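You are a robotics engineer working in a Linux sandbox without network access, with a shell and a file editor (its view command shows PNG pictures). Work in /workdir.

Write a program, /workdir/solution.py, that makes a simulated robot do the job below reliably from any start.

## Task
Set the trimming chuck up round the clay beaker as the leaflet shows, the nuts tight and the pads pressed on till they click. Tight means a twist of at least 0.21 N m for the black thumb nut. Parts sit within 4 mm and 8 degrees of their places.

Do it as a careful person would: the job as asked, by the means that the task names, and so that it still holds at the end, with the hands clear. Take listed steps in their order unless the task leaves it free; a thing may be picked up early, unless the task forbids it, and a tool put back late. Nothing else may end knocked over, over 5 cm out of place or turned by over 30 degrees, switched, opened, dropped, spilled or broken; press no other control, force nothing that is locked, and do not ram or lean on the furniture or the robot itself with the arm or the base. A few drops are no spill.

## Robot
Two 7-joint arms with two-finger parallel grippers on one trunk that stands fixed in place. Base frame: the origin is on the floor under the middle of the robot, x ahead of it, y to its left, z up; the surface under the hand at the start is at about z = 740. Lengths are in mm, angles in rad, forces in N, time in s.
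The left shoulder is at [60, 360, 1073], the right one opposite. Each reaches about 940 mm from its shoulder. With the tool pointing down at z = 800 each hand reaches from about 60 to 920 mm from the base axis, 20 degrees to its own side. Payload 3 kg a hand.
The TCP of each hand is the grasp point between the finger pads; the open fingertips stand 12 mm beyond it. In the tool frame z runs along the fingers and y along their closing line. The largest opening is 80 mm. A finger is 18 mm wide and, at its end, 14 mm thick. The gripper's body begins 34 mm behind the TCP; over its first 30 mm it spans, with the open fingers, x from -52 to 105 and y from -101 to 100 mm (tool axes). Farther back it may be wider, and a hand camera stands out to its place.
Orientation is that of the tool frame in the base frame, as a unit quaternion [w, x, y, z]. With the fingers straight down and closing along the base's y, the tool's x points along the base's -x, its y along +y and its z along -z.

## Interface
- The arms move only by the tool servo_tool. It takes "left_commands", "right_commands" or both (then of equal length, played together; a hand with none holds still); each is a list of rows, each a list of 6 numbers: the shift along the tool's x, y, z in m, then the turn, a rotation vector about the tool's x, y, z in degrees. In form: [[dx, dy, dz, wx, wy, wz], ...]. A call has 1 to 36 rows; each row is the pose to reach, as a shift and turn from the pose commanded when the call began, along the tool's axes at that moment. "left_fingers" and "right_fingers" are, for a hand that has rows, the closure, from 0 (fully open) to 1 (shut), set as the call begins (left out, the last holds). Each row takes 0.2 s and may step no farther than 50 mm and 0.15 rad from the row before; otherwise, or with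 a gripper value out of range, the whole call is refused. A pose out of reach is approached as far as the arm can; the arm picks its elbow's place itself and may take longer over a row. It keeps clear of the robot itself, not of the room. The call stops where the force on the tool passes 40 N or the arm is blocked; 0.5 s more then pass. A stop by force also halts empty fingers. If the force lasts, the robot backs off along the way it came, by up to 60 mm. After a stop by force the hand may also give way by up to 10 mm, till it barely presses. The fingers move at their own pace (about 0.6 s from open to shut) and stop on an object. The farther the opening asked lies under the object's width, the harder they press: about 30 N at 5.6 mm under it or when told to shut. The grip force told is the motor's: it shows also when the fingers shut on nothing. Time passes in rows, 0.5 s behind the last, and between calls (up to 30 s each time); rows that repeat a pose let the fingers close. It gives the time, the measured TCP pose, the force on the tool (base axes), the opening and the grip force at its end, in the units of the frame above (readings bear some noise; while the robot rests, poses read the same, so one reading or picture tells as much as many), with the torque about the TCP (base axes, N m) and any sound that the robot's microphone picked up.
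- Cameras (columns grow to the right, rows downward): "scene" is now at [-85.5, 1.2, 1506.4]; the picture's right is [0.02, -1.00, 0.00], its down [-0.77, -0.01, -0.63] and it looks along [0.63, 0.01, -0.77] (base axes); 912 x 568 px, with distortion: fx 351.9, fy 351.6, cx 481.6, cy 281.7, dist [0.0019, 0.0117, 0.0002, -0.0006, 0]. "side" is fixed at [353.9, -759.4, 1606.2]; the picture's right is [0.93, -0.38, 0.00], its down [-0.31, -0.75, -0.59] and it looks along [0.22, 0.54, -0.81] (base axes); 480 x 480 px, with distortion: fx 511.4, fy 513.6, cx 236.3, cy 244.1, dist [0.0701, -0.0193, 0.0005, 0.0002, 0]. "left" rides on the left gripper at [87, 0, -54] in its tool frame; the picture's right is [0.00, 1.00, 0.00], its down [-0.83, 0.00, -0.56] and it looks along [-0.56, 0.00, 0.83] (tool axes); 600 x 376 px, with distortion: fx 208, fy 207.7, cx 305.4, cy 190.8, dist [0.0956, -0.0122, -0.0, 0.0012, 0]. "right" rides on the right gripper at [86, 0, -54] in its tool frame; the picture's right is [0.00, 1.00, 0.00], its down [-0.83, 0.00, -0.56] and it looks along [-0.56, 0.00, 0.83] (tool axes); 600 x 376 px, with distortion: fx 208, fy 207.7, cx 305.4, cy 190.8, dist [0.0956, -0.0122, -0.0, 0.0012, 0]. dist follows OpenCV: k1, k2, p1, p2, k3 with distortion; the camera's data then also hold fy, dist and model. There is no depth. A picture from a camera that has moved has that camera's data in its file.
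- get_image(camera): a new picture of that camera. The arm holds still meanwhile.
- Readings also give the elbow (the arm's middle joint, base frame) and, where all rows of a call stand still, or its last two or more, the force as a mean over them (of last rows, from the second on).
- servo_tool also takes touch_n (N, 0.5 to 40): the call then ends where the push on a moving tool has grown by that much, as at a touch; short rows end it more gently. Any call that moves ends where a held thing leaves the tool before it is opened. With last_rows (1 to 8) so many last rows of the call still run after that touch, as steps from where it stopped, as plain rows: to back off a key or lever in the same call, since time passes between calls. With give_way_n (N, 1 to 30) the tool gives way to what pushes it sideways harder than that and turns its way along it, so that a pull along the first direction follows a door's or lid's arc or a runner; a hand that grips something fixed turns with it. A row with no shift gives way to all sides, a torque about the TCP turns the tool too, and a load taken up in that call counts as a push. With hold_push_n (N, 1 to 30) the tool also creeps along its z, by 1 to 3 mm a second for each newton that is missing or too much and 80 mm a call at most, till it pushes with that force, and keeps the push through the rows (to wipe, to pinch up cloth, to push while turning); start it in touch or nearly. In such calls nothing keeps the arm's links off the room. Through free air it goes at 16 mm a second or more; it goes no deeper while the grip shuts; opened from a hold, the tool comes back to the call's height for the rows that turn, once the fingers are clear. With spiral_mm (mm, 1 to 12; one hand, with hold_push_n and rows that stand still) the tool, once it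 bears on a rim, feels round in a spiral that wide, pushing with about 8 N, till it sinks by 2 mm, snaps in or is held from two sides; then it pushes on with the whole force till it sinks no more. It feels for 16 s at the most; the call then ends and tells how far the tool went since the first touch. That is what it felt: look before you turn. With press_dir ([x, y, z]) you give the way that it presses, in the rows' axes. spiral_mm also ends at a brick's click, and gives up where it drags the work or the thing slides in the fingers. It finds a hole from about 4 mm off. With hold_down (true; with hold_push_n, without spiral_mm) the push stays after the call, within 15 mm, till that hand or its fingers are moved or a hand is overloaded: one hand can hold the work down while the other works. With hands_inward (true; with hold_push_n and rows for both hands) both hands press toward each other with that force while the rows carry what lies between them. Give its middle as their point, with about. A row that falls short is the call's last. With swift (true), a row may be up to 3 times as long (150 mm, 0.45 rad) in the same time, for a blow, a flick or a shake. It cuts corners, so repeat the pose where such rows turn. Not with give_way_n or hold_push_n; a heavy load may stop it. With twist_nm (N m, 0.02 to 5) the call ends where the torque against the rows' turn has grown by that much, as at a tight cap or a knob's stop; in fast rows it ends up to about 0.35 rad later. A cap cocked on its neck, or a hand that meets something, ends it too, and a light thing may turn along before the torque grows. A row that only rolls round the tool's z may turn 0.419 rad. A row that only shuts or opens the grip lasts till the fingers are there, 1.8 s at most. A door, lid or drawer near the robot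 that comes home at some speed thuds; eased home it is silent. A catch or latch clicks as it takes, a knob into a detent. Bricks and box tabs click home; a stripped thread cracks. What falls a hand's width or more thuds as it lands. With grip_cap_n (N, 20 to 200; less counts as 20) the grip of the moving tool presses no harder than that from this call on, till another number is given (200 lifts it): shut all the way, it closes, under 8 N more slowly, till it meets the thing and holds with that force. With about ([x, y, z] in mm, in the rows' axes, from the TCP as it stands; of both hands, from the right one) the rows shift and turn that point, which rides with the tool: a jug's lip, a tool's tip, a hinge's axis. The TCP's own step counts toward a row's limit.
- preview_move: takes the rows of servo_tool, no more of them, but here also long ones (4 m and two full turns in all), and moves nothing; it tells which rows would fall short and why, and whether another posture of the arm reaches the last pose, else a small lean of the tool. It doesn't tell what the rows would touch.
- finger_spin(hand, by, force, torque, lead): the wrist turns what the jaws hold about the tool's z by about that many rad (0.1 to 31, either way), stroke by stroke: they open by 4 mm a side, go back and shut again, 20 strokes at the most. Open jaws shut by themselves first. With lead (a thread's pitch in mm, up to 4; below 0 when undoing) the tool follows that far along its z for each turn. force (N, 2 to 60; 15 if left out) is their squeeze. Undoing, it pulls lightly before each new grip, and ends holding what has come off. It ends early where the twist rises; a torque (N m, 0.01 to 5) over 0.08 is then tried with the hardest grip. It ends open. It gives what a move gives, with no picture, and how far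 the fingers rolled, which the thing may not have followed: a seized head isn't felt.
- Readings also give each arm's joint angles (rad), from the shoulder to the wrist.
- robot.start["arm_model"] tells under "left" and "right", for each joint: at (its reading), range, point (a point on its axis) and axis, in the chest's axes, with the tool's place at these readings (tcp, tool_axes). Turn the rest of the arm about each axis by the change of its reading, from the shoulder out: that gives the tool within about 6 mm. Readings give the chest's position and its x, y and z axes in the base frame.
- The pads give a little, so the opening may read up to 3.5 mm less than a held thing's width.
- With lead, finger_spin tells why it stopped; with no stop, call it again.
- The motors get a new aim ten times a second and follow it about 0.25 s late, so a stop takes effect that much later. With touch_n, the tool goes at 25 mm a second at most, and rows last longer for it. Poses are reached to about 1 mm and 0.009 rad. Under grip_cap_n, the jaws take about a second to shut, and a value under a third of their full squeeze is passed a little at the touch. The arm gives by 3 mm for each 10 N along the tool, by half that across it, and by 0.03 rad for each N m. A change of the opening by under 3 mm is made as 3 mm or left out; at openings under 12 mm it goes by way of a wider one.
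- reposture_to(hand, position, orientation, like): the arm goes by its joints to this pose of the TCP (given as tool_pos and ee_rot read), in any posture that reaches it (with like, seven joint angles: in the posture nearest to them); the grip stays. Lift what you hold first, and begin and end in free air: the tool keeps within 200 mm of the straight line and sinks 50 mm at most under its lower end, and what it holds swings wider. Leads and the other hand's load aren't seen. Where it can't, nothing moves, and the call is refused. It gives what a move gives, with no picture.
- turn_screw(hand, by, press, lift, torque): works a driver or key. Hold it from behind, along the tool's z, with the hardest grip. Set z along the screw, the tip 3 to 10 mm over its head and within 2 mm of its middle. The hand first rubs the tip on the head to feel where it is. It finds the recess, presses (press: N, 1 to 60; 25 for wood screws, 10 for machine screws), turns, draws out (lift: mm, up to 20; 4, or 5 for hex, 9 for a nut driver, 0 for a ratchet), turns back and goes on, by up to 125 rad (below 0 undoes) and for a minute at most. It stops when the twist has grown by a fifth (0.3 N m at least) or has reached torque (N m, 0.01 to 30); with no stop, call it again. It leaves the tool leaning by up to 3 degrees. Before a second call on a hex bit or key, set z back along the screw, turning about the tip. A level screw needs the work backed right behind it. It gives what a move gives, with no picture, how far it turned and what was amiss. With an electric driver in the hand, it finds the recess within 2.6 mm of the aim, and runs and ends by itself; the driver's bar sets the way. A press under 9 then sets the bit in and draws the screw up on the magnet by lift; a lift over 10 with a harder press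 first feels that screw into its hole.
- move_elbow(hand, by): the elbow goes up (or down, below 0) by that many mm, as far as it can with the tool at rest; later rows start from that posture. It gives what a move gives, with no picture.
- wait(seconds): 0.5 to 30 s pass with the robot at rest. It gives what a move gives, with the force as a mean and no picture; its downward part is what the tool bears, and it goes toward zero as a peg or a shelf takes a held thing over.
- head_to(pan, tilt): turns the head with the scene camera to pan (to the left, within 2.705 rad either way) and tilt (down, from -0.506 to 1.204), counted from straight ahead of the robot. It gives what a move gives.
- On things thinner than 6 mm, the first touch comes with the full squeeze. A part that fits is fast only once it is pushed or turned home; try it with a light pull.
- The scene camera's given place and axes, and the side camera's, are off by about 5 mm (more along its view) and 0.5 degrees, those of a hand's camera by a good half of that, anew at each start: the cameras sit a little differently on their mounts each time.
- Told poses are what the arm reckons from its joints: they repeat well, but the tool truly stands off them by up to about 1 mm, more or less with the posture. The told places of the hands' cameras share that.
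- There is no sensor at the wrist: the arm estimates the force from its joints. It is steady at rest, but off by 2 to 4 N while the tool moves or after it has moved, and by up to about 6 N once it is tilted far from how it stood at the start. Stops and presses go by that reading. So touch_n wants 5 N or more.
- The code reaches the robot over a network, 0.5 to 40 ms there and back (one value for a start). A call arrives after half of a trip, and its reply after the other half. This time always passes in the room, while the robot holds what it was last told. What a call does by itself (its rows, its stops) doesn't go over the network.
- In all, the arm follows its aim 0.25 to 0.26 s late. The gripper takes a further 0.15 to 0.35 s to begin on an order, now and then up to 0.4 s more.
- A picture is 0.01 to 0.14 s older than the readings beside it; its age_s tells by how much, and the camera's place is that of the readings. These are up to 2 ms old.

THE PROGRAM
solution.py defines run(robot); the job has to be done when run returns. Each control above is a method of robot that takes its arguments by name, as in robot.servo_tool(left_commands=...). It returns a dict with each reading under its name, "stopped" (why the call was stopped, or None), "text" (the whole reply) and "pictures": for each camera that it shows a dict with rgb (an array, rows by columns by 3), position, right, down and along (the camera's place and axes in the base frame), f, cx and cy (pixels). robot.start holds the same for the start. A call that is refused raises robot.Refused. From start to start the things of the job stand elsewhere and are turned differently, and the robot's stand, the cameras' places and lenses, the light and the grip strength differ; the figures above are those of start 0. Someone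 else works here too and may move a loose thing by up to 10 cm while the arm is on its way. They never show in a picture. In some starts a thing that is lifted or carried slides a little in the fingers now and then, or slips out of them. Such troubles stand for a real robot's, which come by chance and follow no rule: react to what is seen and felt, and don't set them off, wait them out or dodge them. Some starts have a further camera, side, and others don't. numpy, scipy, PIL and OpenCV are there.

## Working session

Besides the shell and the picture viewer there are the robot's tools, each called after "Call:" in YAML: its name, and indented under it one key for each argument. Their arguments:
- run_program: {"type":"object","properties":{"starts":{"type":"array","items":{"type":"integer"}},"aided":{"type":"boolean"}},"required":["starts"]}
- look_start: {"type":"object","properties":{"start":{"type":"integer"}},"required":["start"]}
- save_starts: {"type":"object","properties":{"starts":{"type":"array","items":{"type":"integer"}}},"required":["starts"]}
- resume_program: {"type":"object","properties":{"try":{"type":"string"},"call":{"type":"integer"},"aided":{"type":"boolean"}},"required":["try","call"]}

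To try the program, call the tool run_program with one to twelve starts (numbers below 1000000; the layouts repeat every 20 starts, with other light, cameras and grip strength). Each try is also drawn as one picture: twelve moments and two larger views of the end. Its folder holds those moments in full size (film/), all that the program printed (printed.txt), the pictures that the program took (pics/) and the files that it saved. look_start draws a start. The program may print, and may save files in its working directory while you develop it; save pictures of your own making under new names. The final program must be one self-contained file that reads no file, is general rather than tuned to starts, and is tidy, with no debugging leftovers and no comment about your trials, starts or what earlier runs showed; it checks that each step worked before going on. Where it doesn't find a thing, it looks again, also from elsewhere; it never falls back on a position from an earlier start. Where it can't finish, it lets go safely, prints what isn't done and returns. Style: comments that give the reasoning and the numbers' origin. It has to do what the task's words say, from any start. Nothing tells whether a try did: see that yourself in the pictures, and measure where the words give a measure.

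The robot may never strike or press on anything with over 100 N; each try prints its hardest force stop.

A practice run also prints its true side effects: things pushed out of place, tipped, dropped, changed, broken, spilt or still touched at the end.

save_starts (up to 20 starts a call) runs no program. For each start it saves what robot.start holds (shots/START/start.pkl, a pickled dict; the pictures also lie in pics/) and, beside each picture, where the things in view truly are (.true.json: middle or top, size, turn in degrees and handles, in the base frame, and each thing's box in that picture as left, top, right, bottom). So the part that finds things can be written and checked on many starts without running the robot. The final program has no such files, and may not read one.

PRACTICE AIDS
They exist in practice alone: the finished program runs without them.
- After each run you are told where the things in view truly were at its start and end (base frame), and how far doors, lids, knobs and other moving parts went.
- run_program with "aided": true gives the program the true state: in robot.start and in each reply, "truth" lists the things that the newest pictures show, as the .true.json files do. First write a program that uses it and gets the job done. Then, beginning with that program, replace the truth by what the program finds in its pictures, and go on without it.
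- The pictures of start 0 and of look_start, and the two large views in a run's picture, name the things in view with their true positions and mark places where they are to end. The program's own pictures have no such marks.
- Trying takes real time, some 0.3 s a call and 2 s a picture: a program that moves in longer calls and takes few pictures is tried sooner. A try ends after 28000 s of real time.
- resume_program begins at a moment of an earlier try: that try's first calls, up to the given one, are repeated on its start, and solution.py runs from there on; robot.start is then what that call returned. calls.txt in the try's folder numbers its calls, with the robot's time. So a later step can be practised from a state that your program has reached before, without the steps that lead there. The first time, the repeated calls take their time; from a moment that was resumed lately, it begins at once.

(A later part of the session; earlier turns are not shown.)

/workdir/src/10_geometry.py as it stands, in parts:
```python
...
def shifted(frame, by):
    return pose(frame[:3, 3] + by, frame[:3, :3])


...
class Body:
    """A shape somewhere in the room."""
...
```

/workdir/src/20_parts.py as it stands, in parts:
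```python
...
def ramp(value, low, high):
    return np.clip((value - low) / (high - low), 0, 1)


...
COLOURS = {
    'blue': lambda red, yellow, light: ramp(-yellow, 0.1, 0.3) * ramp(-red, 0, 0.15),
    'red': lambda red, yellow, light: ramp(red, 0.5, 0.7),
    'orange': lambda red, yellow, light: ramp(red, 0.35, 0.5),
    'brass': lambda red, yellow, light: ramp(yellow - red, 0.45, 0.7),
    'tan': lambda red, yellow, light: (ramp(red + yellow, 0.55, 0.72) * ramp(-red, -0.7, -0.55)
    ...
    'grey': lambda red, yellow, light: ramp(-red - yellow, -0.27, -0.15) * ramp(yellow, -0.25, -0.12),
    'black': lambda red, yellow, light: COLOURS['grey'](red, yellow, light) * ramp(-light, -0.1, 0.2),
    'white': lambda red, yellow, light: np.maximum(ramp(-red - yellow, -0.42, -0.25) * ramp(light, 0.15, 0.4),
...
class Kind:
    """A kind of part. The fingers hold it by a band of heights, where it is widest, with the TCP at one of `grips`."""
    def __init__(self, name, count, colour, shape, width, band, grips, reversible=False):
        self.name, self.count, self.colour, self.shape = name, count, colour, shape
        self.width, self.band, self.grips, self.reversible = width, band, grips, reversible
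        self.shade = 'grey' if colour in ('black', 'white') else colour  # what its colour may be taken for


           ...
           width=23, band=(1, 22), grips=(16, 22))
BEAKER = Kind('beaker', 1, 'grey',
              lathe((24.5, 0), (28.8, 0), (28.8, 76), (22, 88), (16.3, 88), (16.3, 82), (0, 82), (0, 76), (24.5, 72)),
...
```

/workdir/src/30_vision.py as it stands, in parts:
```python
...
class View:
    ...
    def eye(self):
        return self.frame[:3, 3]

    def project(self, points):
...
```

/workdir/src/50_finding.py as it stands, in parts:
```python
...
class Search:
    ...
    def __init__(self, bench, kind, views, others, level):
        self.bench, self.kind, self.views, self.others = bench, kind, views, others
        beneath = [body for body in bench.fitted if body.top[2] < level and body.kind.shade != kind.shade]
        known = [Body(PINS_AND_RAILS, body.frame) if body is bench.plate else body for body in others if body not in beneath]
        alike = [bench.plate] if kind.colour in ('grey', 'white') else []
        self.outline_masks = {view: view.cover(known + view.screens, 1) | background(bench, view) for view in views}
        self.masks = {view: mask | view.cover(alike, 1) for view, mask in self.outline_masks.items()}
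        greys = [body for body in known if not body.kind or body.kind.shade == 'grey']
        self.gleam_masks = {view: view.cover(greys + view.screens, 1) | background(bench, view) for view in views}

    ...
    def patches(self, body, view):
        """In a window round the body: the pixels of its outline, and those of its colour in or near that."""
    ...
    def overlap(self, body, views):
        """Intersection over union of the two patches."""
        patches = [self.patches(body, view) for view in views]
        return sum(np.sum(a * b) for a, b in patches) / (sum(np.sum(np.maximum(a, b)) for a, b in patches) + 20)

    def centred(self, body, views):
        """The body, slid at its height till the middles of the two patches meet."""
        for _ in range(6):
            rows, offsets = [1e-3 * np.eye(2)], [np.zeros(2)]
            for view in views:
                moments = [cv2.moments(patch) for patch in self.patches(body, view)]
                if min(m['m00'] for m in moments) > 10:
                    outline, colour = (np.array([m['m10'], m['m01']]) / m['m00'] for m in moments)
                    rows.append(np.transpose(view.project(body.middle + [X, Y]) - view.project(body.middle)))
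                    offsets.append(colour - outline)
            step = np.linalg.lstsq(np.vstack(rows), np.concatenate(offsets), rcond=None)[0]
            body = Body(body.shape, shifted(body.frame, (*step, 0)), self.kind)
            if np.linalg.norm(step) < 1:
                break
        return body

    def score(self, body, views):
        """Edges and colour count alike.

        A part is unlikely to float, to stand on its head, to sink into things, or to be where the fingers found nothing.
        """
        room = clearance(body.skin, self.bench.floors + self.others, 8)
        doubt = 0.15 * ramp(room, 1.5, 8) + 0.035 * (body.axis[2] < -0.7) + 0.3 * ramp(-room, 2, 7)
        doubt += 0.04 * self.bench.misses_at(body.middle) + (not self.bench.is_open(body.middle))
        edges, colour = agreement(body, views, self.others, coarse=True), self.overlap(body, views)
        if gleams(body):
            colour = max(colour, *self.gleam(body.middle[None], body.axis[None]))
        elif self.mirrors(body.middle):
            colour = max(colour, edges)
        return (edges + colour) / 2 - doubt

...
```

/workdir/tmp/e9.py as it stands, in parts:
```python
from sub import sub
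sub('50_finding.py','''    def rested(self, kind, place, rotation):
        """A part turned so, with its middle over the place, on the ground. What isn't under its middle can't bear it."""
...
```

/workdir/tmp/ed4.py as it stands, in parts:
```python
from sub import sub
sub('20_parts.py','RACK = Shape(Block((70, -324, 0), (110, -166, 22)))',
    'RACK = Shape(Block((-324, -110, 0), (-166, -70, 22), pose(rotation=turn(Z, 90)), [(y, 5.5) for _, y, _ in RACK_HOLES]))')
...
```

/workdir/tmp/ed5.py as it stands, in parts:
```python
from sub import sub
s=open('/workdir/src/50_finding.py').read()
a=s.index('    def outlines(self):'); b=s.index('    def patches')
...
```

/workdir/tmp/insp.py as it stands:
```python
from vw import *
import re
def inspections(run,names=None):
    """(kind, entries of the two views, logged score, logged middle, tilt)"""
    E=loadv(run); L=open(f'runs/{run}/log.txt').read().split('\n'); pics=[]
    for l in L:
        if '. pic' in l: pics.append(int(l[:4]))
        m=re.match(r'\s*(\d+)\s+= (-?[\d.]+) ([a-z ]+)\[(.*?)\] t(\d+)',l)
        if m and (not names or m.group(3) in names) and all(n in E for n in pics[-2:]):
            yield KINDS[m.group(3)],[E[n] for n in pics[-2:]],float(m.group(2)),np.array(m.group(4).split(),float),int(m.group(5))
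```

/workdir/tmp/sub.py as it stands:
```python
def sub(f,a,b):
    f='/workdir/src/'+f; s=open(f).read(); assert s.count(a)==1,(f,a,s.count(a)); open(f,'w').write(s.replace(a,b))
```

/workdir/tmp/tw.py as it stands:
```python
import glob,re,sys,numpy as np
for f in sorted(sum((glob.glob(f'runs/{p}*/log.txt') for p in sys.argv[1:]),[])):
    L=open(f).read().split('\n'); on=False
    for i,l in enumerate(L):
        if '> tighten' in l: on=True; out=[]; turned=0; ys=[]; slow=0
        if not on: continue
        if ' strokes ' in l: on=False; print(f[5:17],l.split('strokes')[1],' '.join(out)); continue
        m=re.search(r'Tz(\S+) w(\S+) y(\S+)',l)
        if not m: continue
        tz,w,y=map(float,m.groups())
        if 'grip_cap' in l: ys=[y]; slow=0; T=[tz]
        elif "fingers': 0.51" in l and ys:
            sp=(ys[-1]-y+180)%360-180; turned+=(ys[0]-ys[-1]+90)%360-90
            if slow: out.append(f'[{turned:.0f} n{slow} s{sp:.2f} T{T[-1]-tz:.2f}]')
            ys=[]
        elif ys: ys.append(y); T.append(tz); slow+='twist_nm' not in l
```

```bash
cd /workdir; cat src/40_arm.py; ./py tmp/tw.py 030
```

```text
# ----------------------------------------------------------------------------
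# The arms
# ----------------------------------------------------------------------------

DOWN = np.diag([-1.0, 1.0, -1.0])
FULL_OPENING = 80.0
HIGH = 1050.0  # over the leaflet, the tallest thing on the bench
GENTLE = 12.0  # mm a row among the parts: a knock at that pace stays far under 100 N


class Mishap(Exception):
    """A step did not work out; the job takes stock and tries again."""


class Slipped(Mishap):
    """The held part has left the fingers."""


class Bumped(Mishap):
    """The hand has met something on its way."""


class Stuck(Mishap):
    """The arm has run into the limits of its joints."""


def attitude(yaw, pitch=0.0):
    """Fingers down. At yaw 0 the camera is on the robot's side; pitch raises it, about the closing line."""
    return turn(Z, yaw) @ DOWN @ turn(Y, pitch)


class Arm:
    ROW_SHIFT, ROW_TURN = 40.0, 8.0  # a little under what servo_tool takes in a row

    def __init__(self, robot, side):
        self.robot, self.side, self.sign = robot, side, 1 if side == 'left' else -1
        model = {key: np.array(value, float) for key, value in robot.start['arm_model'][side].items()}
        self.model, self.model_tool = model, pose(model['tcp'], Rotation.from_matrix(model['tool_axes'].T).as_matrix())
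        self.chest = pose(robot.start['chest position'], np.transpose(robot.start['chest axes']))
        self.shoulder = to_world(self.chest, model['point'][0])
        self.note(robot.start)
        self.told_mount = self.mount = inverse(self.tool) @ told_camera(robot.start['pictures'][side])
        self.white, self.heard = np.ones(3), []
        self.load = None  # the part in the fingers, with its pose in the tool frame

    def note(self, reply):
        w, x, y, z = reply[self.side + '_ee_rot']
        self.tool = pose(reply[self.side + '_tool_pos'], Rotation.from_quat([x, y, z, w]).as_matrix())
        self.elbow, self.opening = np.array(reply[self.side + '_elbow']), reply[self.side + '_opening']
        self.joints = np.array(reply[self.side + '_joint angles'])

    def look(self):
        picture = self.robot.get_image(camera=self.side)['pictures'][self.side]
        # The camera's told place is steadier than the tool's, so the tool's is taken from it.
        self.tool = told_camera(picture) @ inverse(self.told_mount)
        return View(picture, self.tool, self.mount, self.opening, self.white)

    def held(self):
        return Body(self.load.shape, self.tool @ self.load.frame, self.load.kind)

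    def skin(self, opening):
        """Points all over the hand and what it holds, in the tool frame."""
        load = [self.load.skin[::2]] if self.load else []
        return np.vstack([HAND_SKIN, finger_skin(round(opening)), *load])

    def chain(self, joints):
        """The tool's pose, and a point and the axis of each joint, at these joint angles."""
        turns = Rotation.from_rotvec(self.model['axis'] * (joints - self.model['at'])[:, None]).as_matrix()
        frame, points, axes = self.chest, [], []
        for point, axis, rotation in zip(self.model['point'], self.model['axis'], turns):
            points.append(to_world(frame, point))
            axes.append(frame[:3, :3] @ axis)
            frame = frame @ pose(point - rotation @ point, rotation)
        return frame @ self.model_tool, np.array(points), np.array(axes)

    def easy_yaw(self, place):
        """The tool's yaw over this place with the wrist in the middle of its range."""
        return heading(place - self.shoulder) - 45 * self.sign

    def bearing(self, frame):
        """A tool pose's yaw, counted round the middle of the wrist's range, and its lean as a turn vector."""
        lean, middle = swing(-Z, frame[:3, 2]), self.easy_yaw(frame[:3, 3])
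        return middle + (heading(-lean.T @ frame[:3, 0]) - middle + 180) % 360 - 180, turn_vector(lean)

    def posture(self, frame):
        """Joint angles for this tool pose with the elbow straight up, or None if it is out of easy reach."""
        azimuth = heading(frame[:3, 3] - self.shoulder)
        first, last = -self.sign * np.radians([azimuth, azimuth - self.bearing(frame)[0]])  # the arms are mirror images
        joints = np.array([first, 0.5, 0, 1.8, 0, 0.9, last])
        cost = np.diag([100, 100, 4000, 100, 300, 100, 100])  # the joints that swing the elbow aside come last
        for _ in range(40):
            tool, points, axes = self.chain(joints)
            error = np.r_[frame[:3, 3] - tool[:3, 3], 200 * np.radians(turn_vector(frame[:3, :3] @ tool[:3, :3].T))]
            if np.linalg.norm(error) < 0.5:
                # The arm feels forces poorly near a straight elbow (0.47 rad), and a straight wrist (0) may flip over.
                clear = np.minimum(joints - self.model['range'][:, 0], self.model['range'][:, 1] - joints)
                return joints if clear.min() > 0.15 and joints[3] > 0.85 and joints[5] > 0.18 else None
            slopes = np.hstack([np.cross(axes, tool[:3, 3] - points), 200 * axes])
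            step = np.linalg.solve(slopes @ slopes.T + cost, slopes @ error)
            joints += step / max(1, np.abs(step).max() / 0.5)
        return None

    def path(self, start, goal, row_shift=ROW_SHIFT):
        """Tool poses from start to goal that turn the way the wrist allows and keep away from the shoulder."""
        (yaw, lean), (end_yaw, end_lean) = self.bearing(start), self.bearing(goal)
        way = goal[:3, 3] - start[:3, 3]
        count = int(max(np.linalg.norm(way) / row_shift,
                        (abs(end_yaw - yaw) + np.linalg.norm(end_lean - lean)) / self.ROW_TURN)) + 1
        nearest = min(400, *(np.linalg.norm((frame[:3, 3] - self.shoulder)[:2]) for frame in (start, goal)))
        poses = []
        for t in np.arange(1, count + 1) / count:
            out = start[:3, 3] + t * way - self.shoulder
            out[:2] *= max(1, nearest / np.linalg.norm(out[:2]))
            poses.append(pose(self.shoulder + out, turn(lean + t * (end_lean - lean)) @ attitude(yaw + t * (end_yaw - yaw))))
        longest = np.linalg.norm(np.diff([frame[:3, 3] for frame in [start, *poses]], axis=0), axis=1).max()
        return poses if longest < 1.1 * self.ROW_SHIFT else self.path(start, goal, 0.8 * row_shift)

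    def play(self, poses, opening=None, **options):
        """One call of servo_tool through these poses. Gives why it was stopped, or None."""
        rows = [inverse(self.tool) @ frame for frame in poses]
        options[self.side + '_commands'] = [[*map(float, row[:3, 3] / 1000), *map(float, turn_vector(row[:3, :3]))]
                                            for row in rows]
        if opening is not None:
            options[self.side + '_fingers'] = float(np.clip(1 - opening / FULL_OPENING, 0, 1))
        reply = self.robot.servo_tool(**options)
        self.note(reply)
        self.heard += [line for line in reply['text'].splitlines() if line.startswith('heard')]
        if self.load and 'left the tool' in (reply['stopped'] or ''):
            self.note(self.robot.wait(seconds=1.5))  # if so, the fingers shut meanwhile
        if self.load and self.opening < self.load.kind.width / 2:
            name, self.load = self.load.kind.name, None
            raise Slipped(f'the {name} slipped out of the fingers')
        return reply['stopped']

    def move(self, goal, opening=None, row_shift=ROW_SHIFT, **options):
        for _ in range(6):
            poses = self.path(self.tool, goal, row_shift)
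            # A call's whole turn stays well under half a turn, where turn vectors flip.
            count = 36 if np.linalg.norm(turn_vector(goal[:3, :3] @ self.tool[:3, :3].T)) < 20 else 18
            if stopped := self.play(poses[:count], opening, **options):
                raise Bumped(stopped)
            miss = strain_of(self.tool, goal, np.zeros(3))
            if np.linalg.norm(miss[:3]) < 5 and np.linalg.norm(miss[3:]) < 3:
                return
        raise Stuck('the arm did not get there')

    def trim(self, goal):
        """Long moves end up to a millimetre off. A short one from there is good to 0.3 mm."""
        self.play(self.path(self.tool, goal) + [goal])

    def grip(self, opening, **options):
        self.play([self.tool], opening, **options)

    def press(self, start, force, seconds, **options):
        """Feels its way down from a pose close by, at 16 mm a second through free air, till it pushes with that force."""
        self.play([start] * min(36, int(5 * seconds)), hold_push_n=force,
                  press_dir=[*map(float, -self.tool[2, :3])], **options)

    def lift(self, height):
        """Straight up, gently. Rows count from the commanded pose, which after a push lies under the tool."""
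        end = self.tool[2, 3] + height
        for _ in range(3):
            if end - self.tool[2, 3] > 4:
                if stopped := self.play(self.path(self.tool, shifted(self.tool, (end - self.tool[2, 3]) * Z), 6)):
                    raise Bumped(stopped)

    def raise_elbow(self):
        """The elbow wanders in long moves, while the plans count on it being up."""
        joints = self.posture(self.tool)
        if joints is not None and self.chain(joints)[1][3, 2] - self.elbow[2] > 15:
            self.note(self.robot.move_elbow(hand=self.side, by=200))

    def unwind(self, goal):
        """Goes by the joints to the usual posture over the goal. The tool may sink 50 mm on that way, so it starts high."""
        here, raised = self.tool @ inverse(self.chain(self.joints)[0]), []
        for lift in np.arange(0, 0.6, 0.03):  # by the shoulder alone, which a wrist at its limits can't hinder
            raised.append(here @ self.chain(self.joints - lift * np.eye(7)[1])[0])
            if raised[-1][2, 3] > HIGH:
                break
        self.play(raised)
        goal = pose((*goal[:2, 3], max(goal[2, 3], HIGH)), attitude(self.bearing(goal)[0]))
        x, y, z, w = Rotation.from_matrix(goal[:3, :3]).as_quat()
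        like = {} if (joints := self.posture(goal)) is None else {'like': joints.tolist()}
        self.note(self.robot.reposture_to(hand=self.side, position=goal[:3, 3].tolist(), orientation=[w, x, y, z], **like))
030_start60/  -------------S nut z 804.2 [2222 n10 s1.08 T0.69] [2260 n13 s1.08 T0.61]
030_start60/  -------------S nut z 803.7 [2223 n16 s1.03 T0.50] [2237 n5 s1.04 T0.82]
030_start60/  -------------S nut z 804.9 [2247 n21 s1.53 T0.57] [2273 n9 s1.03 T0.65]
030_start61/  --------------------S nut z 804.7 [2199 n16 s0.93 T0.63] [2213 n5 s0.00 T0.60]
030_start61/  -------------S nut z 804.4 [2229 n11 s0.57 T0.39] [2266 n13 s0.94 T0.33]
030_start61/  -------------S nut z 805.4 [2252 n21 s1.54 T0.66] [2277 n9 s0.92 T0.65]
030_start63/  -------SS--S--S nut z 803.7 [1201 n20 s0.00 T0.21] [1368 n20 s0.00 T0.02] [1816 n20 s0.00 T0.15] [2194 n8 s1.04 T0.64] [2217 n8 s0.93 T0.49]
030_start63/  ------------SS nut z 804.4 [2100 n20 s0.00 T-0.07] [2198 n12 s1.51 T0.69] [2236 n13 s1.53 T0.78]
030_start63/  ------S------S nut z 804.3 [1102 n20 s0.00 T0.00] [2240 n18 s1.05 T0.62] [2260 n7 s1.49 T0.67]
030_start65/  -------------S nut z 804.4 [2251 n21 s0.97 T0.40] [2280 n10 s0.51 T0.36]
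030_start65/  -S-----------S nut z 804.1 [267 n20 s0.00 T0.08] [2205 n7 s1.08 T0.53] [2235 n10 s0.51 T0.32]
030_start65/  -S-----------S nut z 803.3 [316 n20 s0.00 T0.02] [2190 n7 s0.81 T0.47] [2222 n11 s0.98 T0.37]
030_start66/  ------------------------S nut z 804.6 [2192 n9 s0.76 T0.46] [2218 n9 s0.72 T0.30]
030_start66/  -------------S nut z 804.3 [2203 n8 s1.18 T0.46] [2238 n12 s0.57 T0.43]
030_start66/  --S---S-------S nut z 803.7 [411 n20 s0.00 T0.02] [983 n20 s0.00 T-0.18] [2229 n16 s0.98 T0.63] [2285 n19 s0.61 T0.12]
030_start67/  -S-----------S-SS nut z 804.8 [222 n20 s0.00 T0.01] [1903 n20 s0.00 T0.03] [2138 n20 s0.00 T0.01] [2292 n13 s1.02 T0.39] [2339 n16 s1.39 T0.49]
030_start67/  ---S----SS-S-S nut z 804.2 [583 n20 s0.00 T0.10] [1407 n21 s0.00 T0.01] [1583 n20 s0.00 T0.03] [1959 n20 s0.00 T0.04] [2181 n5 s0.00 T0.46] [2204 n8 s0.92 T0.29]
030_start67/  -----S-------S nut z 804.7 [943 n20 s0.00 T0.11] [2228 n20 s1.13 T0.38] [2253 n9 s1.05 T0.80]
030_start68/  ----------S---S nut z 803.9 [1664 n20 s0.00 T-0.01] [2199 n15 s1.09 T0.58] [2213 n5 s0.92 T0.31]
030_start68/  ----S---S--S-S nut z 803.1 [734 n21 s0.00 T0.02] [1396 n20 s0.00 T0.01] [1883 n20 s0.00 T0.08] [2190 n12 s1.06 T0.51] [2218 n10 s1.62 T0.76]
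030_start68/  --------S----S nut z 804.3 [1409 n21 s0.00 T0.00] [2193 n11 s0.77 T0.46] [2231 n13 s0.93 T0.59]
030_start69/  -------------S nut z 803.9 [2231 n13 s1.09 T0.44] [2278 n16 s1.02 T0.45]
030_start69/  -------------S nut z 803.9 [2207 n8 s1.13 T0.52] [2239 n11 s1.29 T0.55]
030_start69/  -------------S nut z 803.2 [2207 n8 s1.05 T0.34] [2227 n7 s1.15 T0.65]
030_start71/  -S-----S-----S nut z 803.7 [374 n20 s0.00 T0.00] [1313 n21 s0.00 T0.01] [2238 n16 s1.09 T0.70] [2252 n5 s0.46 T0.27]
030_start71/  -------------S nut z 803.8 [2227 n12 s1.03 T0.39] [2271 n15 s0.51 T0.31]
030_start71/  -----------S--S nut z 803.9 [1848 n20 s0.00 T0.05] [2243 n15 s1.09 T0.40] [2299 n19 s0.97 T0.43]
030_start72/  -------------S nut z 804.0 [2182 n5 s1.09 T0.57] [2196 n5 s-0.14 T0.91]
030_start72/  -------------S nut z 802.7 [2207 n14 s1.08 T0.56] [2221 n5 s1.63 T0.69]
030_start72/  -------------S nut z 804.0 [2197 n11 s0.77 T0.34] [2211 n5 s0.94 T0.60]
030_start73/  S--S-S-------S nut z 803.9 [201 n20 s0.00 T0.01] [648 n20 s0.00 T0.11] [927 n20 s0.00 T-0.02] [2201 n6 s1.12 T0.30] [2227 n9 s0.51 T0.33]
030_start73/  -------------S nut z 803.1 [2229 n13 s0.48 T0.40] [2276 n16 s0.98 T0.72]
030_start73/  -S-S-------S--S nut z 803.3 [323 n20 s0.00 T0.17] [561 n20 s0.00 T-0.01] [1768 n20 s0.00 T0.03] [2192 n10 s0.92 T0.44] [2233 n14 s0.99 T0.54]
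030_start77/  -----------------------S nut z 804.3 [2319 n15 s0.00 T0.44] [2376 n19 s0.49 T0.40]
030_start77/  -------------S nut z 803.8 [2213 n10 s1.08 T0.43] [2255 n14 s0.41 T0.34]
030_start77/  -------------S nut z 803.7 [2245 n17 s1.08 T0.22] [2259 n5 s0.81 T0.47]
```

```bash
cd /workdir; cp -r src keep/src13b; cat > tmp/e1.py <<'EOF'
from sub import sub
sub('20_parts.py',"""    'black': lambda red, yellow, light: COLOURS['grey']""","""    'clay': lambda red, yellow, light: COLOURS['grey'](red, yellow, light) * ramp(-light, -0.18, -0.04),
    'black': lambda red, yellow, light: COLOURS['grey']""")
sub('20_parts.py',"'grey' if colour in ('black', 'white')","'grey' if colour in ('clay', 'black', 'white')")
sub('20_parts.py',"Kind('beaker', 1, 'grey',","Kind('beaker', 1, 'clay',")
sub('50_finding.py',"kind.colour in ('grey', 'white')","kind.colour in ('grey', 'clay', 'white')")
EOF
./py tmp/e1.py; ./py tmp/m3.py
```

```text
prior [428. 356. 768.] [-0.09  1.    0.02] ov0.64 ed0.20 sc0.42
   [434. 355. 769.] [0. 1. 0.] ov0.62 ed0.09 sc0.35 -> [433. 355. 769.] [ 0.04  1.   -0.03] ov0.63 ed0.13 sc0.38
   [428. 360. 784.] [ 0.  0. -1.] ov0.59 ed0.12 sc0.32 -> [427. 362. 784.] [-0.01  0.05 -1.  ] ov0.61 ed0.16 sc0.35
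   [430. 357. 784.] [0. 0. 1.] ov0.59 ed0.09 sc0.34 -> [429. 357. 784.] [0.03 0.   1.  ] ov0.60 ed0.10 sc0.35
   [433. 356. 769.] [-0.26  0.97  0.  ] ov0.60 ed0.08 sc0.34 -> [433. 355. 769.] [-0.25  0.97 -0.04] ov0.61 ed0.09 sc0.35
   [433. 354. 769.] [-0.5   0.87  0.  ] ov0.62 ed0.12 sc0.37 -> [434. 353. 768.] [-0.5   0.87 -0.02] ov0.62 ed0.11 sc0.37
   [434. 354. 769.] [0.26 0.97 0.  ] ov0.60 ed0.10 sc0.35 -> [434. 354. 768.] [0.23 0.97 0.03] ov0.60 ed0.11 sc0.35
   [433. 349. 769.] [-0.71  0.71  0.  ] ov0.61 ed0.09 sc0.35 -> [432. 349. 768.] [-0.68  0.74  0.02] ov0.62 ed0.11 sc0.37
true [429. 346. 768.] [0. 1. 0.] ov0.77 ed0.22 sc0.49 [429. 346. 768.] [-0.1   0.99  0.01] ov0.80 ed0.50 sc0.65
centred true [434. 354. 768.] [0. 1. 0.] ov0.63 ed0.09 sc0.36
prior [428. 356. 767.] [-0.09  1.   -0.01] ov0.46 ed0.09 sc0.28
   [425. 350. 769.] [0. 1. 0.] ov0.59 ed0.09 sc0.34 -> [424. 350. 771.] [ 0.06  1.   -0.04] ov0.63 ed0.14 sc0.39
   [419. 349. 784.] [0. 0. 1.] ov0.66 ed0.09 sc0.38 -> [421. 350. 783.] [-0.01 -0.03  1.  ] ov0.66 ed0.15 sc0.41
   [418. 353. 784.] [ 0.  0. -1.] ov0.66 ed0.10 sc0.34 -> [420. 355. 784.] [ 0.05  0.04 -1.  ] ov0.66 ed0.19 sc0.39
   [425. 347. 769.] [0.26 0.97 0.  ] ov0.65 ed0.14 sc0.39 -> [426. 347. 768.] [ 0.27  0.96 -0.04] ov0.64 ed0.16 sc0.39
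   [425. 351. 769.] [-0.26  0.97  0.  ] ov0.55 ed0.11 sc0.33 -> [424. 350. 769.] [-0.23  0.97 -0.  ] ov0.57 ed0.13 sc0.35
true [421. 340. 769.] [0. 1. 0.] ov0.84 ed0.34 sc0.59 [421. 340. 768.] [0.03 1.   0.01] ov0.85 ed0.53 sc0.69
centred true [425. 349. 769.] [0. 1. 0.] ov0.61 ed0.10 sc0.36
```

View /workdir/tmp/a.png

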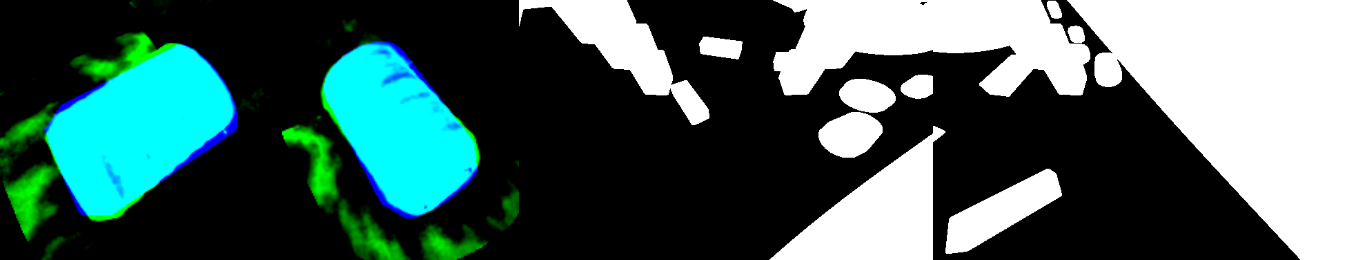

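```bash
cd /workdir; cp keep/src13b/*.py src/; cat > tmp/e1.py <<'EOF'
from sub import sub
s=open('/workdir/src/50_finding.py').read()
a=s.index("    def centred(self, body, views):"); b=s.index("    def score(self, body, views):")
sub('50_finding.py',s[a:b],'''    def centred(self, body, views, outside=1):
        """The body, slid at its height till the middles of the two patches meet. `outside` weighs the colour beyond it."""
        for _ in range(6):
            rows, offsets = [1e-3 * np.eye(2)], [np.zeros(2)]
            for view in views:
                outline, colour = self.patches(body, view)
                moments = cv2.moments(outline), cv2.moments(colour * np.maximum(outline, outside))
                if min(m['m00'] for m in moments) > 10:
                    middles = [np.array([m['m10'], m['m01']]) / m['m00'] for m in moments]
                    rows.append(np.transpose(view.project(body.middle + [X, Y]) - view.project(body.middle)))
                    offsets.append(middles[1] - middles[0])
            step = np.linalg.lstsq(np.vstack(rows), np.concatenate(offsets), rcond=None)[0]
            body = Body(body.shape, shifted(body.frame, (*step, 0)), self.kind)
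            if np.linalg.norm(step) < 0.5 + outside / 2:
                break
        if outside:  # pale wood beside the part may pass for its colour and pull it off
            return max(body, self.centred(body, views, 0), key=lambda body: self.overlap(body, views))
        return body

''')
EOF
./py tmp/e1.py; ./py tmp/m3.py; K=beaker ./py tmp/reinsp.py 030 024
```

```text
prior [428. 356. 768.] [-0.09  1.    0.02] ov0.60 ed0.20 sc0.40
   [430. 346. 769.] [0. 1. 0.] ov0.75 ed0.20 sc0.48 -> [429. 346. 768.] [-0.1   1.    0.01] ov0.78 ed0.51 sc0.64
   [426. 361. 784.] [ 0.  0. -1.] ov0.61 ed0.11 sc0.33 -> [427. 362. 784.] [ 0.03  0.05 -1.  ] ov0.63 ed0.21 sc0.38
   [430. 356. 784.] [0. 0. 1.] ov0.60 ed0.09 sc0.35 -> [429. 357. 784.] [ 0.02 -0.    1.  ] ov0.61 ed0.11 sc0.36
   [430. 347. 769.] [-0.26  0.97  0.  ] ov0.71 ed0.19 sc0.45 -> [429. 347. 768.] [-0.21  0.98 -0.01] ov0.73 ed0.22 sc0.48
   [429. 342. 769.] [-0. -1.  0.] ov0.74 ed0.17 sc0.45 -> [430. 343. 768.] [ 0.09 -1.   -0.02] ov0.74 ed0.27 sc0.51
   [432. 344. 769.] [ 0.26 -0.97  0.  ] ov0.69 ed0.16 sc0.43 -> [430. 345. 769.] [ 0.18 -0.98  0.07] ov0.73 ed0.25 sc0.46
   [430. 346. 769.] [0.26 0.97 0.  ] ov0.67 ed0.12 sc0.40 -> [431. 347. 769.] [0.24 0.97 0.03] ov0.67 ed0.14 sc0.41
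true [429. 346. 768.] [0. 1. 0.] ov0.76 ed0.22 sc0.49 [429. 346. 768.] [-0.1   0.99  0.01] ov0.78 ed0.50 sc0.64
centred true [430. 346. 768.] [0. 1. 0.] ov0.76 ed0.20 sc0.48
prior [428. 356. 767.] [-0.09  1.   -0.01] ov0.44 ed0.09 sc0.27
   [421. 340. 769.] [0. 1. 0.] ov0.83 ed0.32 sc0.58 -> [421. 340. 768.] [0.03 1.   0.01] ov0.84 ed0.53 sc0.69
   [420. 337. 772.] [-0.26 -0.97  0.  ] ov0.75 ed0.16 sc0.46 -> [421. 337. 771.] [-0.23 -0.97  0.01] ov0.77 ed0.16 sc0.45
   [419. 345. 792.] [0.   0.41 0.91] ov0.60 ed0.10 sc0.35 -> [420. 343. 791.] [-0.    0.44  0.9 ] ov0.60 ed0.15 sc0.38
   [419. 348. 789.] [0.   0.21 0.98] ov0.62 ed0.10 sc0.36 -> [420. 349. 789.] [0.   0.2  0.98] ov0.62 ed0.17 sc0.39
   [419. 353. 784.] [ 0.  0. -1.] ov0.67 ed0.11 sc0.35 -> [421. 355. 785.] [ 0.01  0.04 -1.  ] ov0.68 ed0.22 sc0.41
   [420. 349. 784.] [0. 0. 1.] ov0.66 ed0.09 sc0.38 -> [421. 350. 783.] [-0.01 -0.03  1.  ] ov0.66 ed0.15 sc0.41
   [421. 343. 779.] [0.26 0.97 0.  ] ov0.69 ed0.15 sc0.40 -> [421. 343. 780.] [ 0.23  0.97 -0.02] ov0.70 ed0.16 sc0.40
   [421. 340. 769.] [0. 1. 0.] ov0.83 ed0.32 sc0.58 -> [421. 340. 768.] [0.03 1.   0.01] ov0.84 ed0.53 sc0.69
   [421. 335. 769.] [-0. -1.  0.] ov0.80 ed0.22 sc0.35 -> [421. 335. 768.] [-0.03 -1.    0.01] ov0.81 ed0.32 sc0.37
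   [421. 335. 769.] [-0. -1.  0.] ov0.80 ed0.22 sc0.35 -> [421. 335. 768.] [-0.03 -1.    0.01] ov0.81 ed0.32 sc0.37
   [422. 340. 769.] [0.26 0.97 0.  ] ov0.75 ed0.15 sc0.36 -> [422. 340. 768.] [0.2  0.98 0.  ] ov0.78 ed0.21 sc0.43
true [421. 340. 769.] [0. 1. 0.] ov0.83 ed0.34 sc0.59 [421. 340. 768.] [0.03 1.   0.01] ov0.84 ed0.53 sc0.69
centred true [421. 340. 769.] [0. 1. 0.] ov0.83 ed0.32 sc0.57
_start60 49 beaker 0.44>0.64 [428.1 355.8 767.4] [ 0.9 -9.7 -0. ] t91>90 
_start60 1059 beaker 0.41>0.69 [421.  351.1 784. ] [ -0.4 -11.1 -16.2] t0>90 
_start60 1076 beaker 0.36>0.67 [422.4 352.2 784. ] [ -1.7 -12.4 -16.4] t0>90 
_start60 1094 beaker 0.30>0.66 [419.7 345.5 784. ] [  1.   -5.7 -15.9] t0>90 
_start60 1105 beaker 0.30>0.66 [422.2 345.3 784. ] [ -1.5  -5.4 -16.7] t0>90 
_start60 1120 beaker 0.25>0.66 [422.2 345.3 784. ] [ -1.6  -5.4 -16.4] t0>90 
_start60 1255 beaker 0.32>0.68 [425.  343.9 770.9] [-4.3 -3.9 -3.5] t88>90 
44 inspections 1.0s each, mean change 0.053
```

```bash
cd /workdir; time ./py tmp/reinsp.py 030 | cut -c1-150
```

```text
_start60 49 beaker 0.44>0.64 [428.1 355.8 767.4] [ 0.9 -9.7 -0. ] t91>90 
_start60 1059 beaker 0.41>0.69 [421.  351.1 784. ] [ -0.4 -11.1 -16.2] t0>90 
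_start60 1076 beaker 0.36>0.67 [422.4 352.2 784. ] [ -1.7 -12.4 -16.4] t0>90 
_start60 1094 beaker 0.30>0.66 [419.7 345.5 784. ] [  1.   -5.7 -15.9] t0>90 
_start60 1105 beaker 0.30>0.66 [422.2 345.3 784. ] [ -1.5  -5.4 -16.7] t0>90 
_start60 1120 beaker 0.25>0.66 [422.2 345.3 784. ] [ -1.6  -5.4 -16.4] t0>90 
_start60 1255 beaker 0.32>0.68 [425.  343.9 770.9] [-4.3 -3.9 -3.5] t88>90 
256 inspections 0.6s each, mean change 0.010
real	2m50.148s
user	2m45.695s
sys	0m2.383s
```

```bash
cd /workdir; time ./py t_find.py 0 1 2 3 4 5 6 7 8 9 10 11 12 13 14 15 16 17 18 19 | cut -c1-220
```

```text
0 18s  jaw 88,88,87, pad 80,73,75, spi 76, mat 82, con 74, bea 67, nut 64,77,64, [('pad', 91)]
1 19s  jaw 87,88,85, pad 79,82,81, spi 75, mat 84, con 76, bea 78, nut 74,67,68, [('nut', 60), ('nut', 21)]
2 18s  jaw 85,87,85, pad 76,78,73, spi 72, mat 77, con 71, bea 70, nut 72,72,71, !jaw e5 tilt 0/0 y0 []
3 19s  jaw 75,80,83, pad 79,74,64, spi 74, mat 79, con 73, bea 71, nut 71,77,65, []
4 21s  jaw 86,82,87, pad 65,76,76, spi 76, mat 84, con 80, bea 78, nut 69,68,61, [('nut', 22)]
5 19s  jaw 83,82,88, pad 79,78,78, spi 76, mat 85, con 72, bea 78, nut 77,75,65, [('nut', 21)]
6 21s  jaw 85,90,86, pad 81,83,80, spi 73, mat 83, con 69, bea 77, nut 78,74,53, [('nut', 87)]
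7 22s  jaw 85,81,80, pad 78,66,78, spi 74, mat 81, con 73, bea 74, nut 73,67,58, [('pad', 85)]
8 18s  jaw 88,90,82, pad 74,77,69, spi 76, mat 83, con 76, bea 72, nut 69,67,73, [('pad', 90)]
9 21s  jaw 87,86,87, pad 79,77,80, spi 76, mat 78, con 67, bea 74, nut 72,72,49, !jaw e4 tilt 0/0 y0 []
10 17s  jaw 82,82,88, pad 75,79,70, spi 74, mat 79, con 71, bea 64, nut 69,65,67, []
11 18s  jaw 82,78,84, pad 76,78,82, spi 73, mat 81, con 74, bea 71, nut 76,69,70, []
12 17s  jaw 82,86,71, pad 82,79,69, spi 75, mat 78, con 66, bea 74, nut 66,67,73, []
13 18s  jaw 83,85,81, pad 76,78,74, spi 73, mat 78, con 69, bea 65, nut 69,71,73, !beaker e4 tilt 84/89 y0 []
14 16s  jaw 88,84,88, pad 80,79,80, spi 77, mat 84, con 72, bea 77, nut 72,77,74, []
15 17s  jaw 86,88,84, pad 80,67,79, spi 76, mat 76, con 76, bea 70, nut 64,73,67, []
16 19s  jaw 77,74,86, pad 80,71,77, spi 72, mat 71, con 54, bea 71, nut 70,65,70, [('nut', 20)]
17 24s  jaw 88,76,83, pad 78,74,79, spi 76, mat 79, con 58, bea 76, nut 76,58,53, [('nut', 49), ('nut', 99)]
18 17s  jaw 85,73,54, pad 77,77,73, spi 71, mat 81, con 65, bea 73, nut 68,71,71, !jaw e9 tilt 22/9 y180 !jaw e3 tilt 5/0 y0 []
19 25s  jaw 77,80,67, pad 77,76,77, spi 73, mat 80, con 68, bea 56, nut 75,76,67, !jaw e3 tilt 1/0 y0 !mat e3 tilt 1/0 y0 []
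real	7m16.045s
user	7m9.390s
sys	0m1.268s
```

```bash
cd /workdir; cp -r src keep/src14; cp keep/src13/50_finding.py src/; ./py t_find.py 18 19 | cut -c1-220; cp keep/src14/50_finding.py src/; diff keep/src13/50_finding.py src/50_finding.py | head -70; grep -n "40 N\|force" runs/030_start68/log.txt | head
```

```text
18 16s  jaw 85,73,62, pad 77,78,73, spi 71, mat 81, con 65, bea 73, nut 69,71,71, !jaw e3 tilt 5/0 y0 []
19 20s  jaw 77,80,57, pad 77,76,77, spi 73, mat 80, con 68, bea 56, nut 74,76,67, !jaw e3 tilt 1/0 y0 !jaw e8 tilt 19/18 y179 !mat e3 tilt 1/0 y0 []
176,177c176,177
<     def rested(self, kind, place, rotation):
<         """A part turned so, with its middle over the place, on the ground. What isn't under its middle can't bear it."""
---
>     def rested(self, kind, place, rotation, level=None):
>         """A part turned so, with its middle over the place. It rests on nothing higher than the level, or the ground there."""
179c179
<         body.frame[2, 3] += np.max(np.minimum(self.ground(body.skin), max(self.ground(place), BOARD_TOP)) - body.skin[:, 2])
---
>         body.frame[2, 3] += np.max(np.minimum(self.ground(body.skin), level or self.ground(place)) - body.skin[:, 2])
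206c206,207
<         return [self.rested(kind, place, rotation) for rotation in rotations]
---
>         levels = set(self.ground(np.vstack([place, around])))
>         return [self.rested(kind, place, rotation, level) for rotation in rotations for level in levels]
311,312c312,313
<     def centred(self, body, views):
<         """The body, slid over the ground till the middles of the two patches meet."""
---
>     def centred(self, body, views, outside=1):
>         """The body, slid at its height till the middles of the two patches meet. `outside` weighs the colour beyond it."""
316c317,318
<                 moments = [cv2.moments(patch) for patch in self.patches(body, view)]
---
>                 outline, colour = self.patches(body, view)
>                 moments = cv2.moments(outline), cv2.moments(colour * np.maximum(outline, outside))
318c320
<                     outline, colour = (np.array([m['m10'], m['m01']]) / m['m00'] for m in moments)
---
>                     middles = [np.array([m['m10'], m['m01']]) / m['m00'] for m in moments]
320c322
<                     offsets.append(colour - outline)
---
>                     offsets.append(middles[1] - middles[0])
322,323c324,325
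<             body = self.bench.rested(self.kind, body.middle + (*step, 0), body.frame[:3, :3])
<             if np.linalg.norm(step) < 1:
---
>             body = Body(body.shape, shifted(body.frame, (*step, 0)), self.kind)
>             if np.linalg.norm(step) < 0.5 + outside / 2:
324a327,328
>         if outside:  # pale wood beside the part may pass for its colour and pull it off
>             return max(body, self.centred(body, views, 0), key=lambda body: self.overlap(body, views))
366,367c370,371
<             standing = {body.axis[2] > 0: body for body in guesses[::-1] if abs(body.axis[2]) > 0.99}
<             guesses = [self.centred(body, views) for body in dict.fromkeys([*standing.values(), *guesses[:5]])]
---
>             stances = {(round(body.axis[2], 2), round(body.middle[2] / 6)): body for body in guesses[::-1]}
>             guesses = [self.centred(body, views) for body in dict.fromkeys([*stances.values(), *guesses[:5]])]
369a374
>         best = max(best, self.refined(best, views, (9, 6, 4, 3, 2, 1.3)), key=lambda body: self.score(body, views))
371,372c376,377
<             bodies = [best, self.refined(reversed_pose(best, Z if self.kind is JAW else X), views, (2, 1.3))]
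<             best = max(bodies, key=lambda body: self.score(body, views))
---
>             other_way = self.refined(reversed_pose(best, Z if self.kind is JAW else X), views, (2, 1.3))
>             best = max(best, other_way, key=lambda body: self.score(body, views))
1242:1010    . servo r 1 t1682 [ 640.7 -317.9  755.7] F [-0.6  1.2 -1.2] Tz0.01 w19.8 y75.05 {'grip_cap_n': 200, 'right_fingers': 1.0} ['stopped in row 1 (right hand): the force on the tool passed its limit at 40 N (the readings are from after the stop); the commanded pose is now the me']
```

```bash
cd /workdir; sh lg 030_start68 1000 1030 all | cut -c1-230
```

```text
1000   . servo r 2 t1666 [591.9  40.4 868.3] F [ 0.2  0.9 -1.8] Tz0.12 w35.0 y75.78 {'right_fingers': 0.56} 
1001   chuck plate [-0.2 -0.   0.1  0.  -0.   0.1] a0.72
1001   = post[591.8  39.7 817.1] t1 0.59@782 0.53@786 0.50@789 0.46@793
1001  = post[591.8  39.7 817.1] t1
1001 > fit_pad post[657.   75.4 816.9] t1 post@[656.8  75.3 781.9]
1001  > move_toward pad@[656.7  76.  836.9]
1001   > take right pad at [ 640.2 -317.6  753.1] cost 0.7 lean 0 b 0 open 35.0 to [656.7  76.  836.9]
1002    . servo r 1 t1669 [592.4  40.2 889.1] F [-0.3  1.2 -2. ] Tz-0.03 w35.0 y75.78  
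1003    . servo r 10 t1672 [ 640.2 -317.3  890.3] F [ 0.2  2.5 -0.7] Tz0.13 w35.0 y75.05 {'right_fingers': 0.56} 
1004    . servo r 9 t1676 [ 640.4 -317.3  789.3] F [ 0.6  1.3 -0.4] Tz0.21 w35.0 y75.05 {'touch_n': 15} 
1005    . servo r 2 t1677 [ 640.2 -317.4  789.3] F [ 0.5  1.2 -0.5] Tz0.20 w35.0 y75.05  
1006    last look 0.75 pad[ 640.  -317.4  753. ] t0
1007    . servo r 2 t1678 [ 640.4 -317.3  784.3] F [ 0.4  1.  -0.4] Tz0.14 w35.0 y75.05  
1008    . servo r 6 t1680 [ 640.  -316.8  756.2] F [ 0.   2.  -0.4] Tz0.04 w35.0 y74.47 {'touch_n': 9} 
1009    . servo r 2 t1681 [ 639.8 -318.1  755.3] F [-0.2  1.8 -2. ] Tz0.06 w35.0 y75.05  
1010    . servo r 1 t1682 [ 640.7 -317.9  755.7] F [-0.6  1.2 -1.2] Tz0.01 w19.8 y75.05 {'grip_cap_n': 200, 'right_fingers': 1.0} ['stopped in row 1 (right hand): the force on the tool passe
1011    . servo r 5 t1683 [ 640.5 -318.4  782.6] F [ 0.3  1.1 -2.2] Tz0.05 w22.4 y75.05  
1011   > put right pad@[656.7  76.  836.9] 
1012    . servo r 5 t1685 [ 640.4 -317.8  892.2] F [-0.1  1.3 -1.6] Tz0.01 w22.4 y75.05  
1013    . servo r 10 t1687 [657.   76.4 891.9] F [-0.6  1.8 -0.7] Tz0.05 w22.4 y75.05  
1014    . servo r 1 t1688 [656.7  75.1 883.6] F [-0.5  1.9  0.2] Tz-0.06 w22.4 y75.05 {'touch_n': 15} 
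1015    . servo r 1 t1689 [656.7  75.2 883.8] F [-0.6  1.8  0.4] Tz-0.06 w22.4 y75.05  
1016    chuck plate [-0.2  0.2 -0.  -0.   0.  -0.2] a0.74 post [-0.2 -0.  -0.   0.1  1.  -0.2] a0.57
1017    . servo r 2 t1690 [656.7  75.1 894.3] F [ 0.2  0.5 -1.7] Tz-0.01 w22.4 y75.05  
1018    . servo r 1 t1691 [656.7  75.1 894.2] F [ 0.1  0.6 -1.7] Tz0.00 w22.4 y75.05  
1019    hold [-0.1 -0.1 10.   0.1 -0.5  0. ] a0.14 
1020    . servo r 3 t1692 [656.8  75.3 881.2] F [0.4 1.1 0. ] Tz-0.04 w22.4 y75.05 {'touch_n': 12} 
1021    . servo r 1 t1693 [656.9  75.3 881.2] F [0.4 1.2 0. ] Tz-0.04 w22.4 y75.05  
1022    chuck plate [ 0.  -0.2  0.3 -0.   0.   0. ] a0.74 post [ 0.1 -0.3  0.2 -0.  -0.1  0. ] a0.75
1022    hold [ 0.  -0.   0.   0.  -0.3  0. ] a0.57 
1023    . servo r 2 t1694 [657.7  75.5 880.7] F [ 0.   1.3 -0.9] Tz-0.04 w22.4 y75.04  
1024    . servo r 16 t1698 [657.   75.6 853. ] F [ 0.1  0.5 -0.6] Tz0.05 w22.8 y75.05 {'hold_push_n': 7} 
1025    . servo r 1 t1699 [657.   75.6 853. ] F [ 0.1  0.4 -1.1] Tz0.06 w30.7 y75.05 {'right_fingers': 0.61} 
1026    . servo r 6 t1700 [656.7  75.5 882.5] F [ 0.4  1.4 -2.2] Tz0.07 w30.7 y75.05  
1026   > confirm right pad@[657.2  75.6 837.2]
1027    . servo r 2 t1702 [656.7  75.5 882.5] F [ 0.3  1.3 -2.1] Tz0.07 w47.9 y75.05 {'right_fingers': 0.4} 
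1028    chuck plate [-0.   0.2 -0.2 -0.   0.   0. ] a0.71
1028    = pad[657.2  76.8 849.8] t1 0.64@837 0.53@839 0.30@844 0.25@847
1028   = pad[657.2  76.8 849.8] t1
1028  > press_pad pad[657.2  76.8 849.8] t1
1029   . servo r 1 t1703 [657.4  75.5 902.5] F [-0.6  1.5 -1.9] Tz0.03 w47.9 y75.05  
1030   . servo r 3 t1704 [656.9  76.2 902.6] F [ 0.5  0.9 -1.7] Tz0.16 w0.0 y59.75 {'right_fingers': 1.0} 
```

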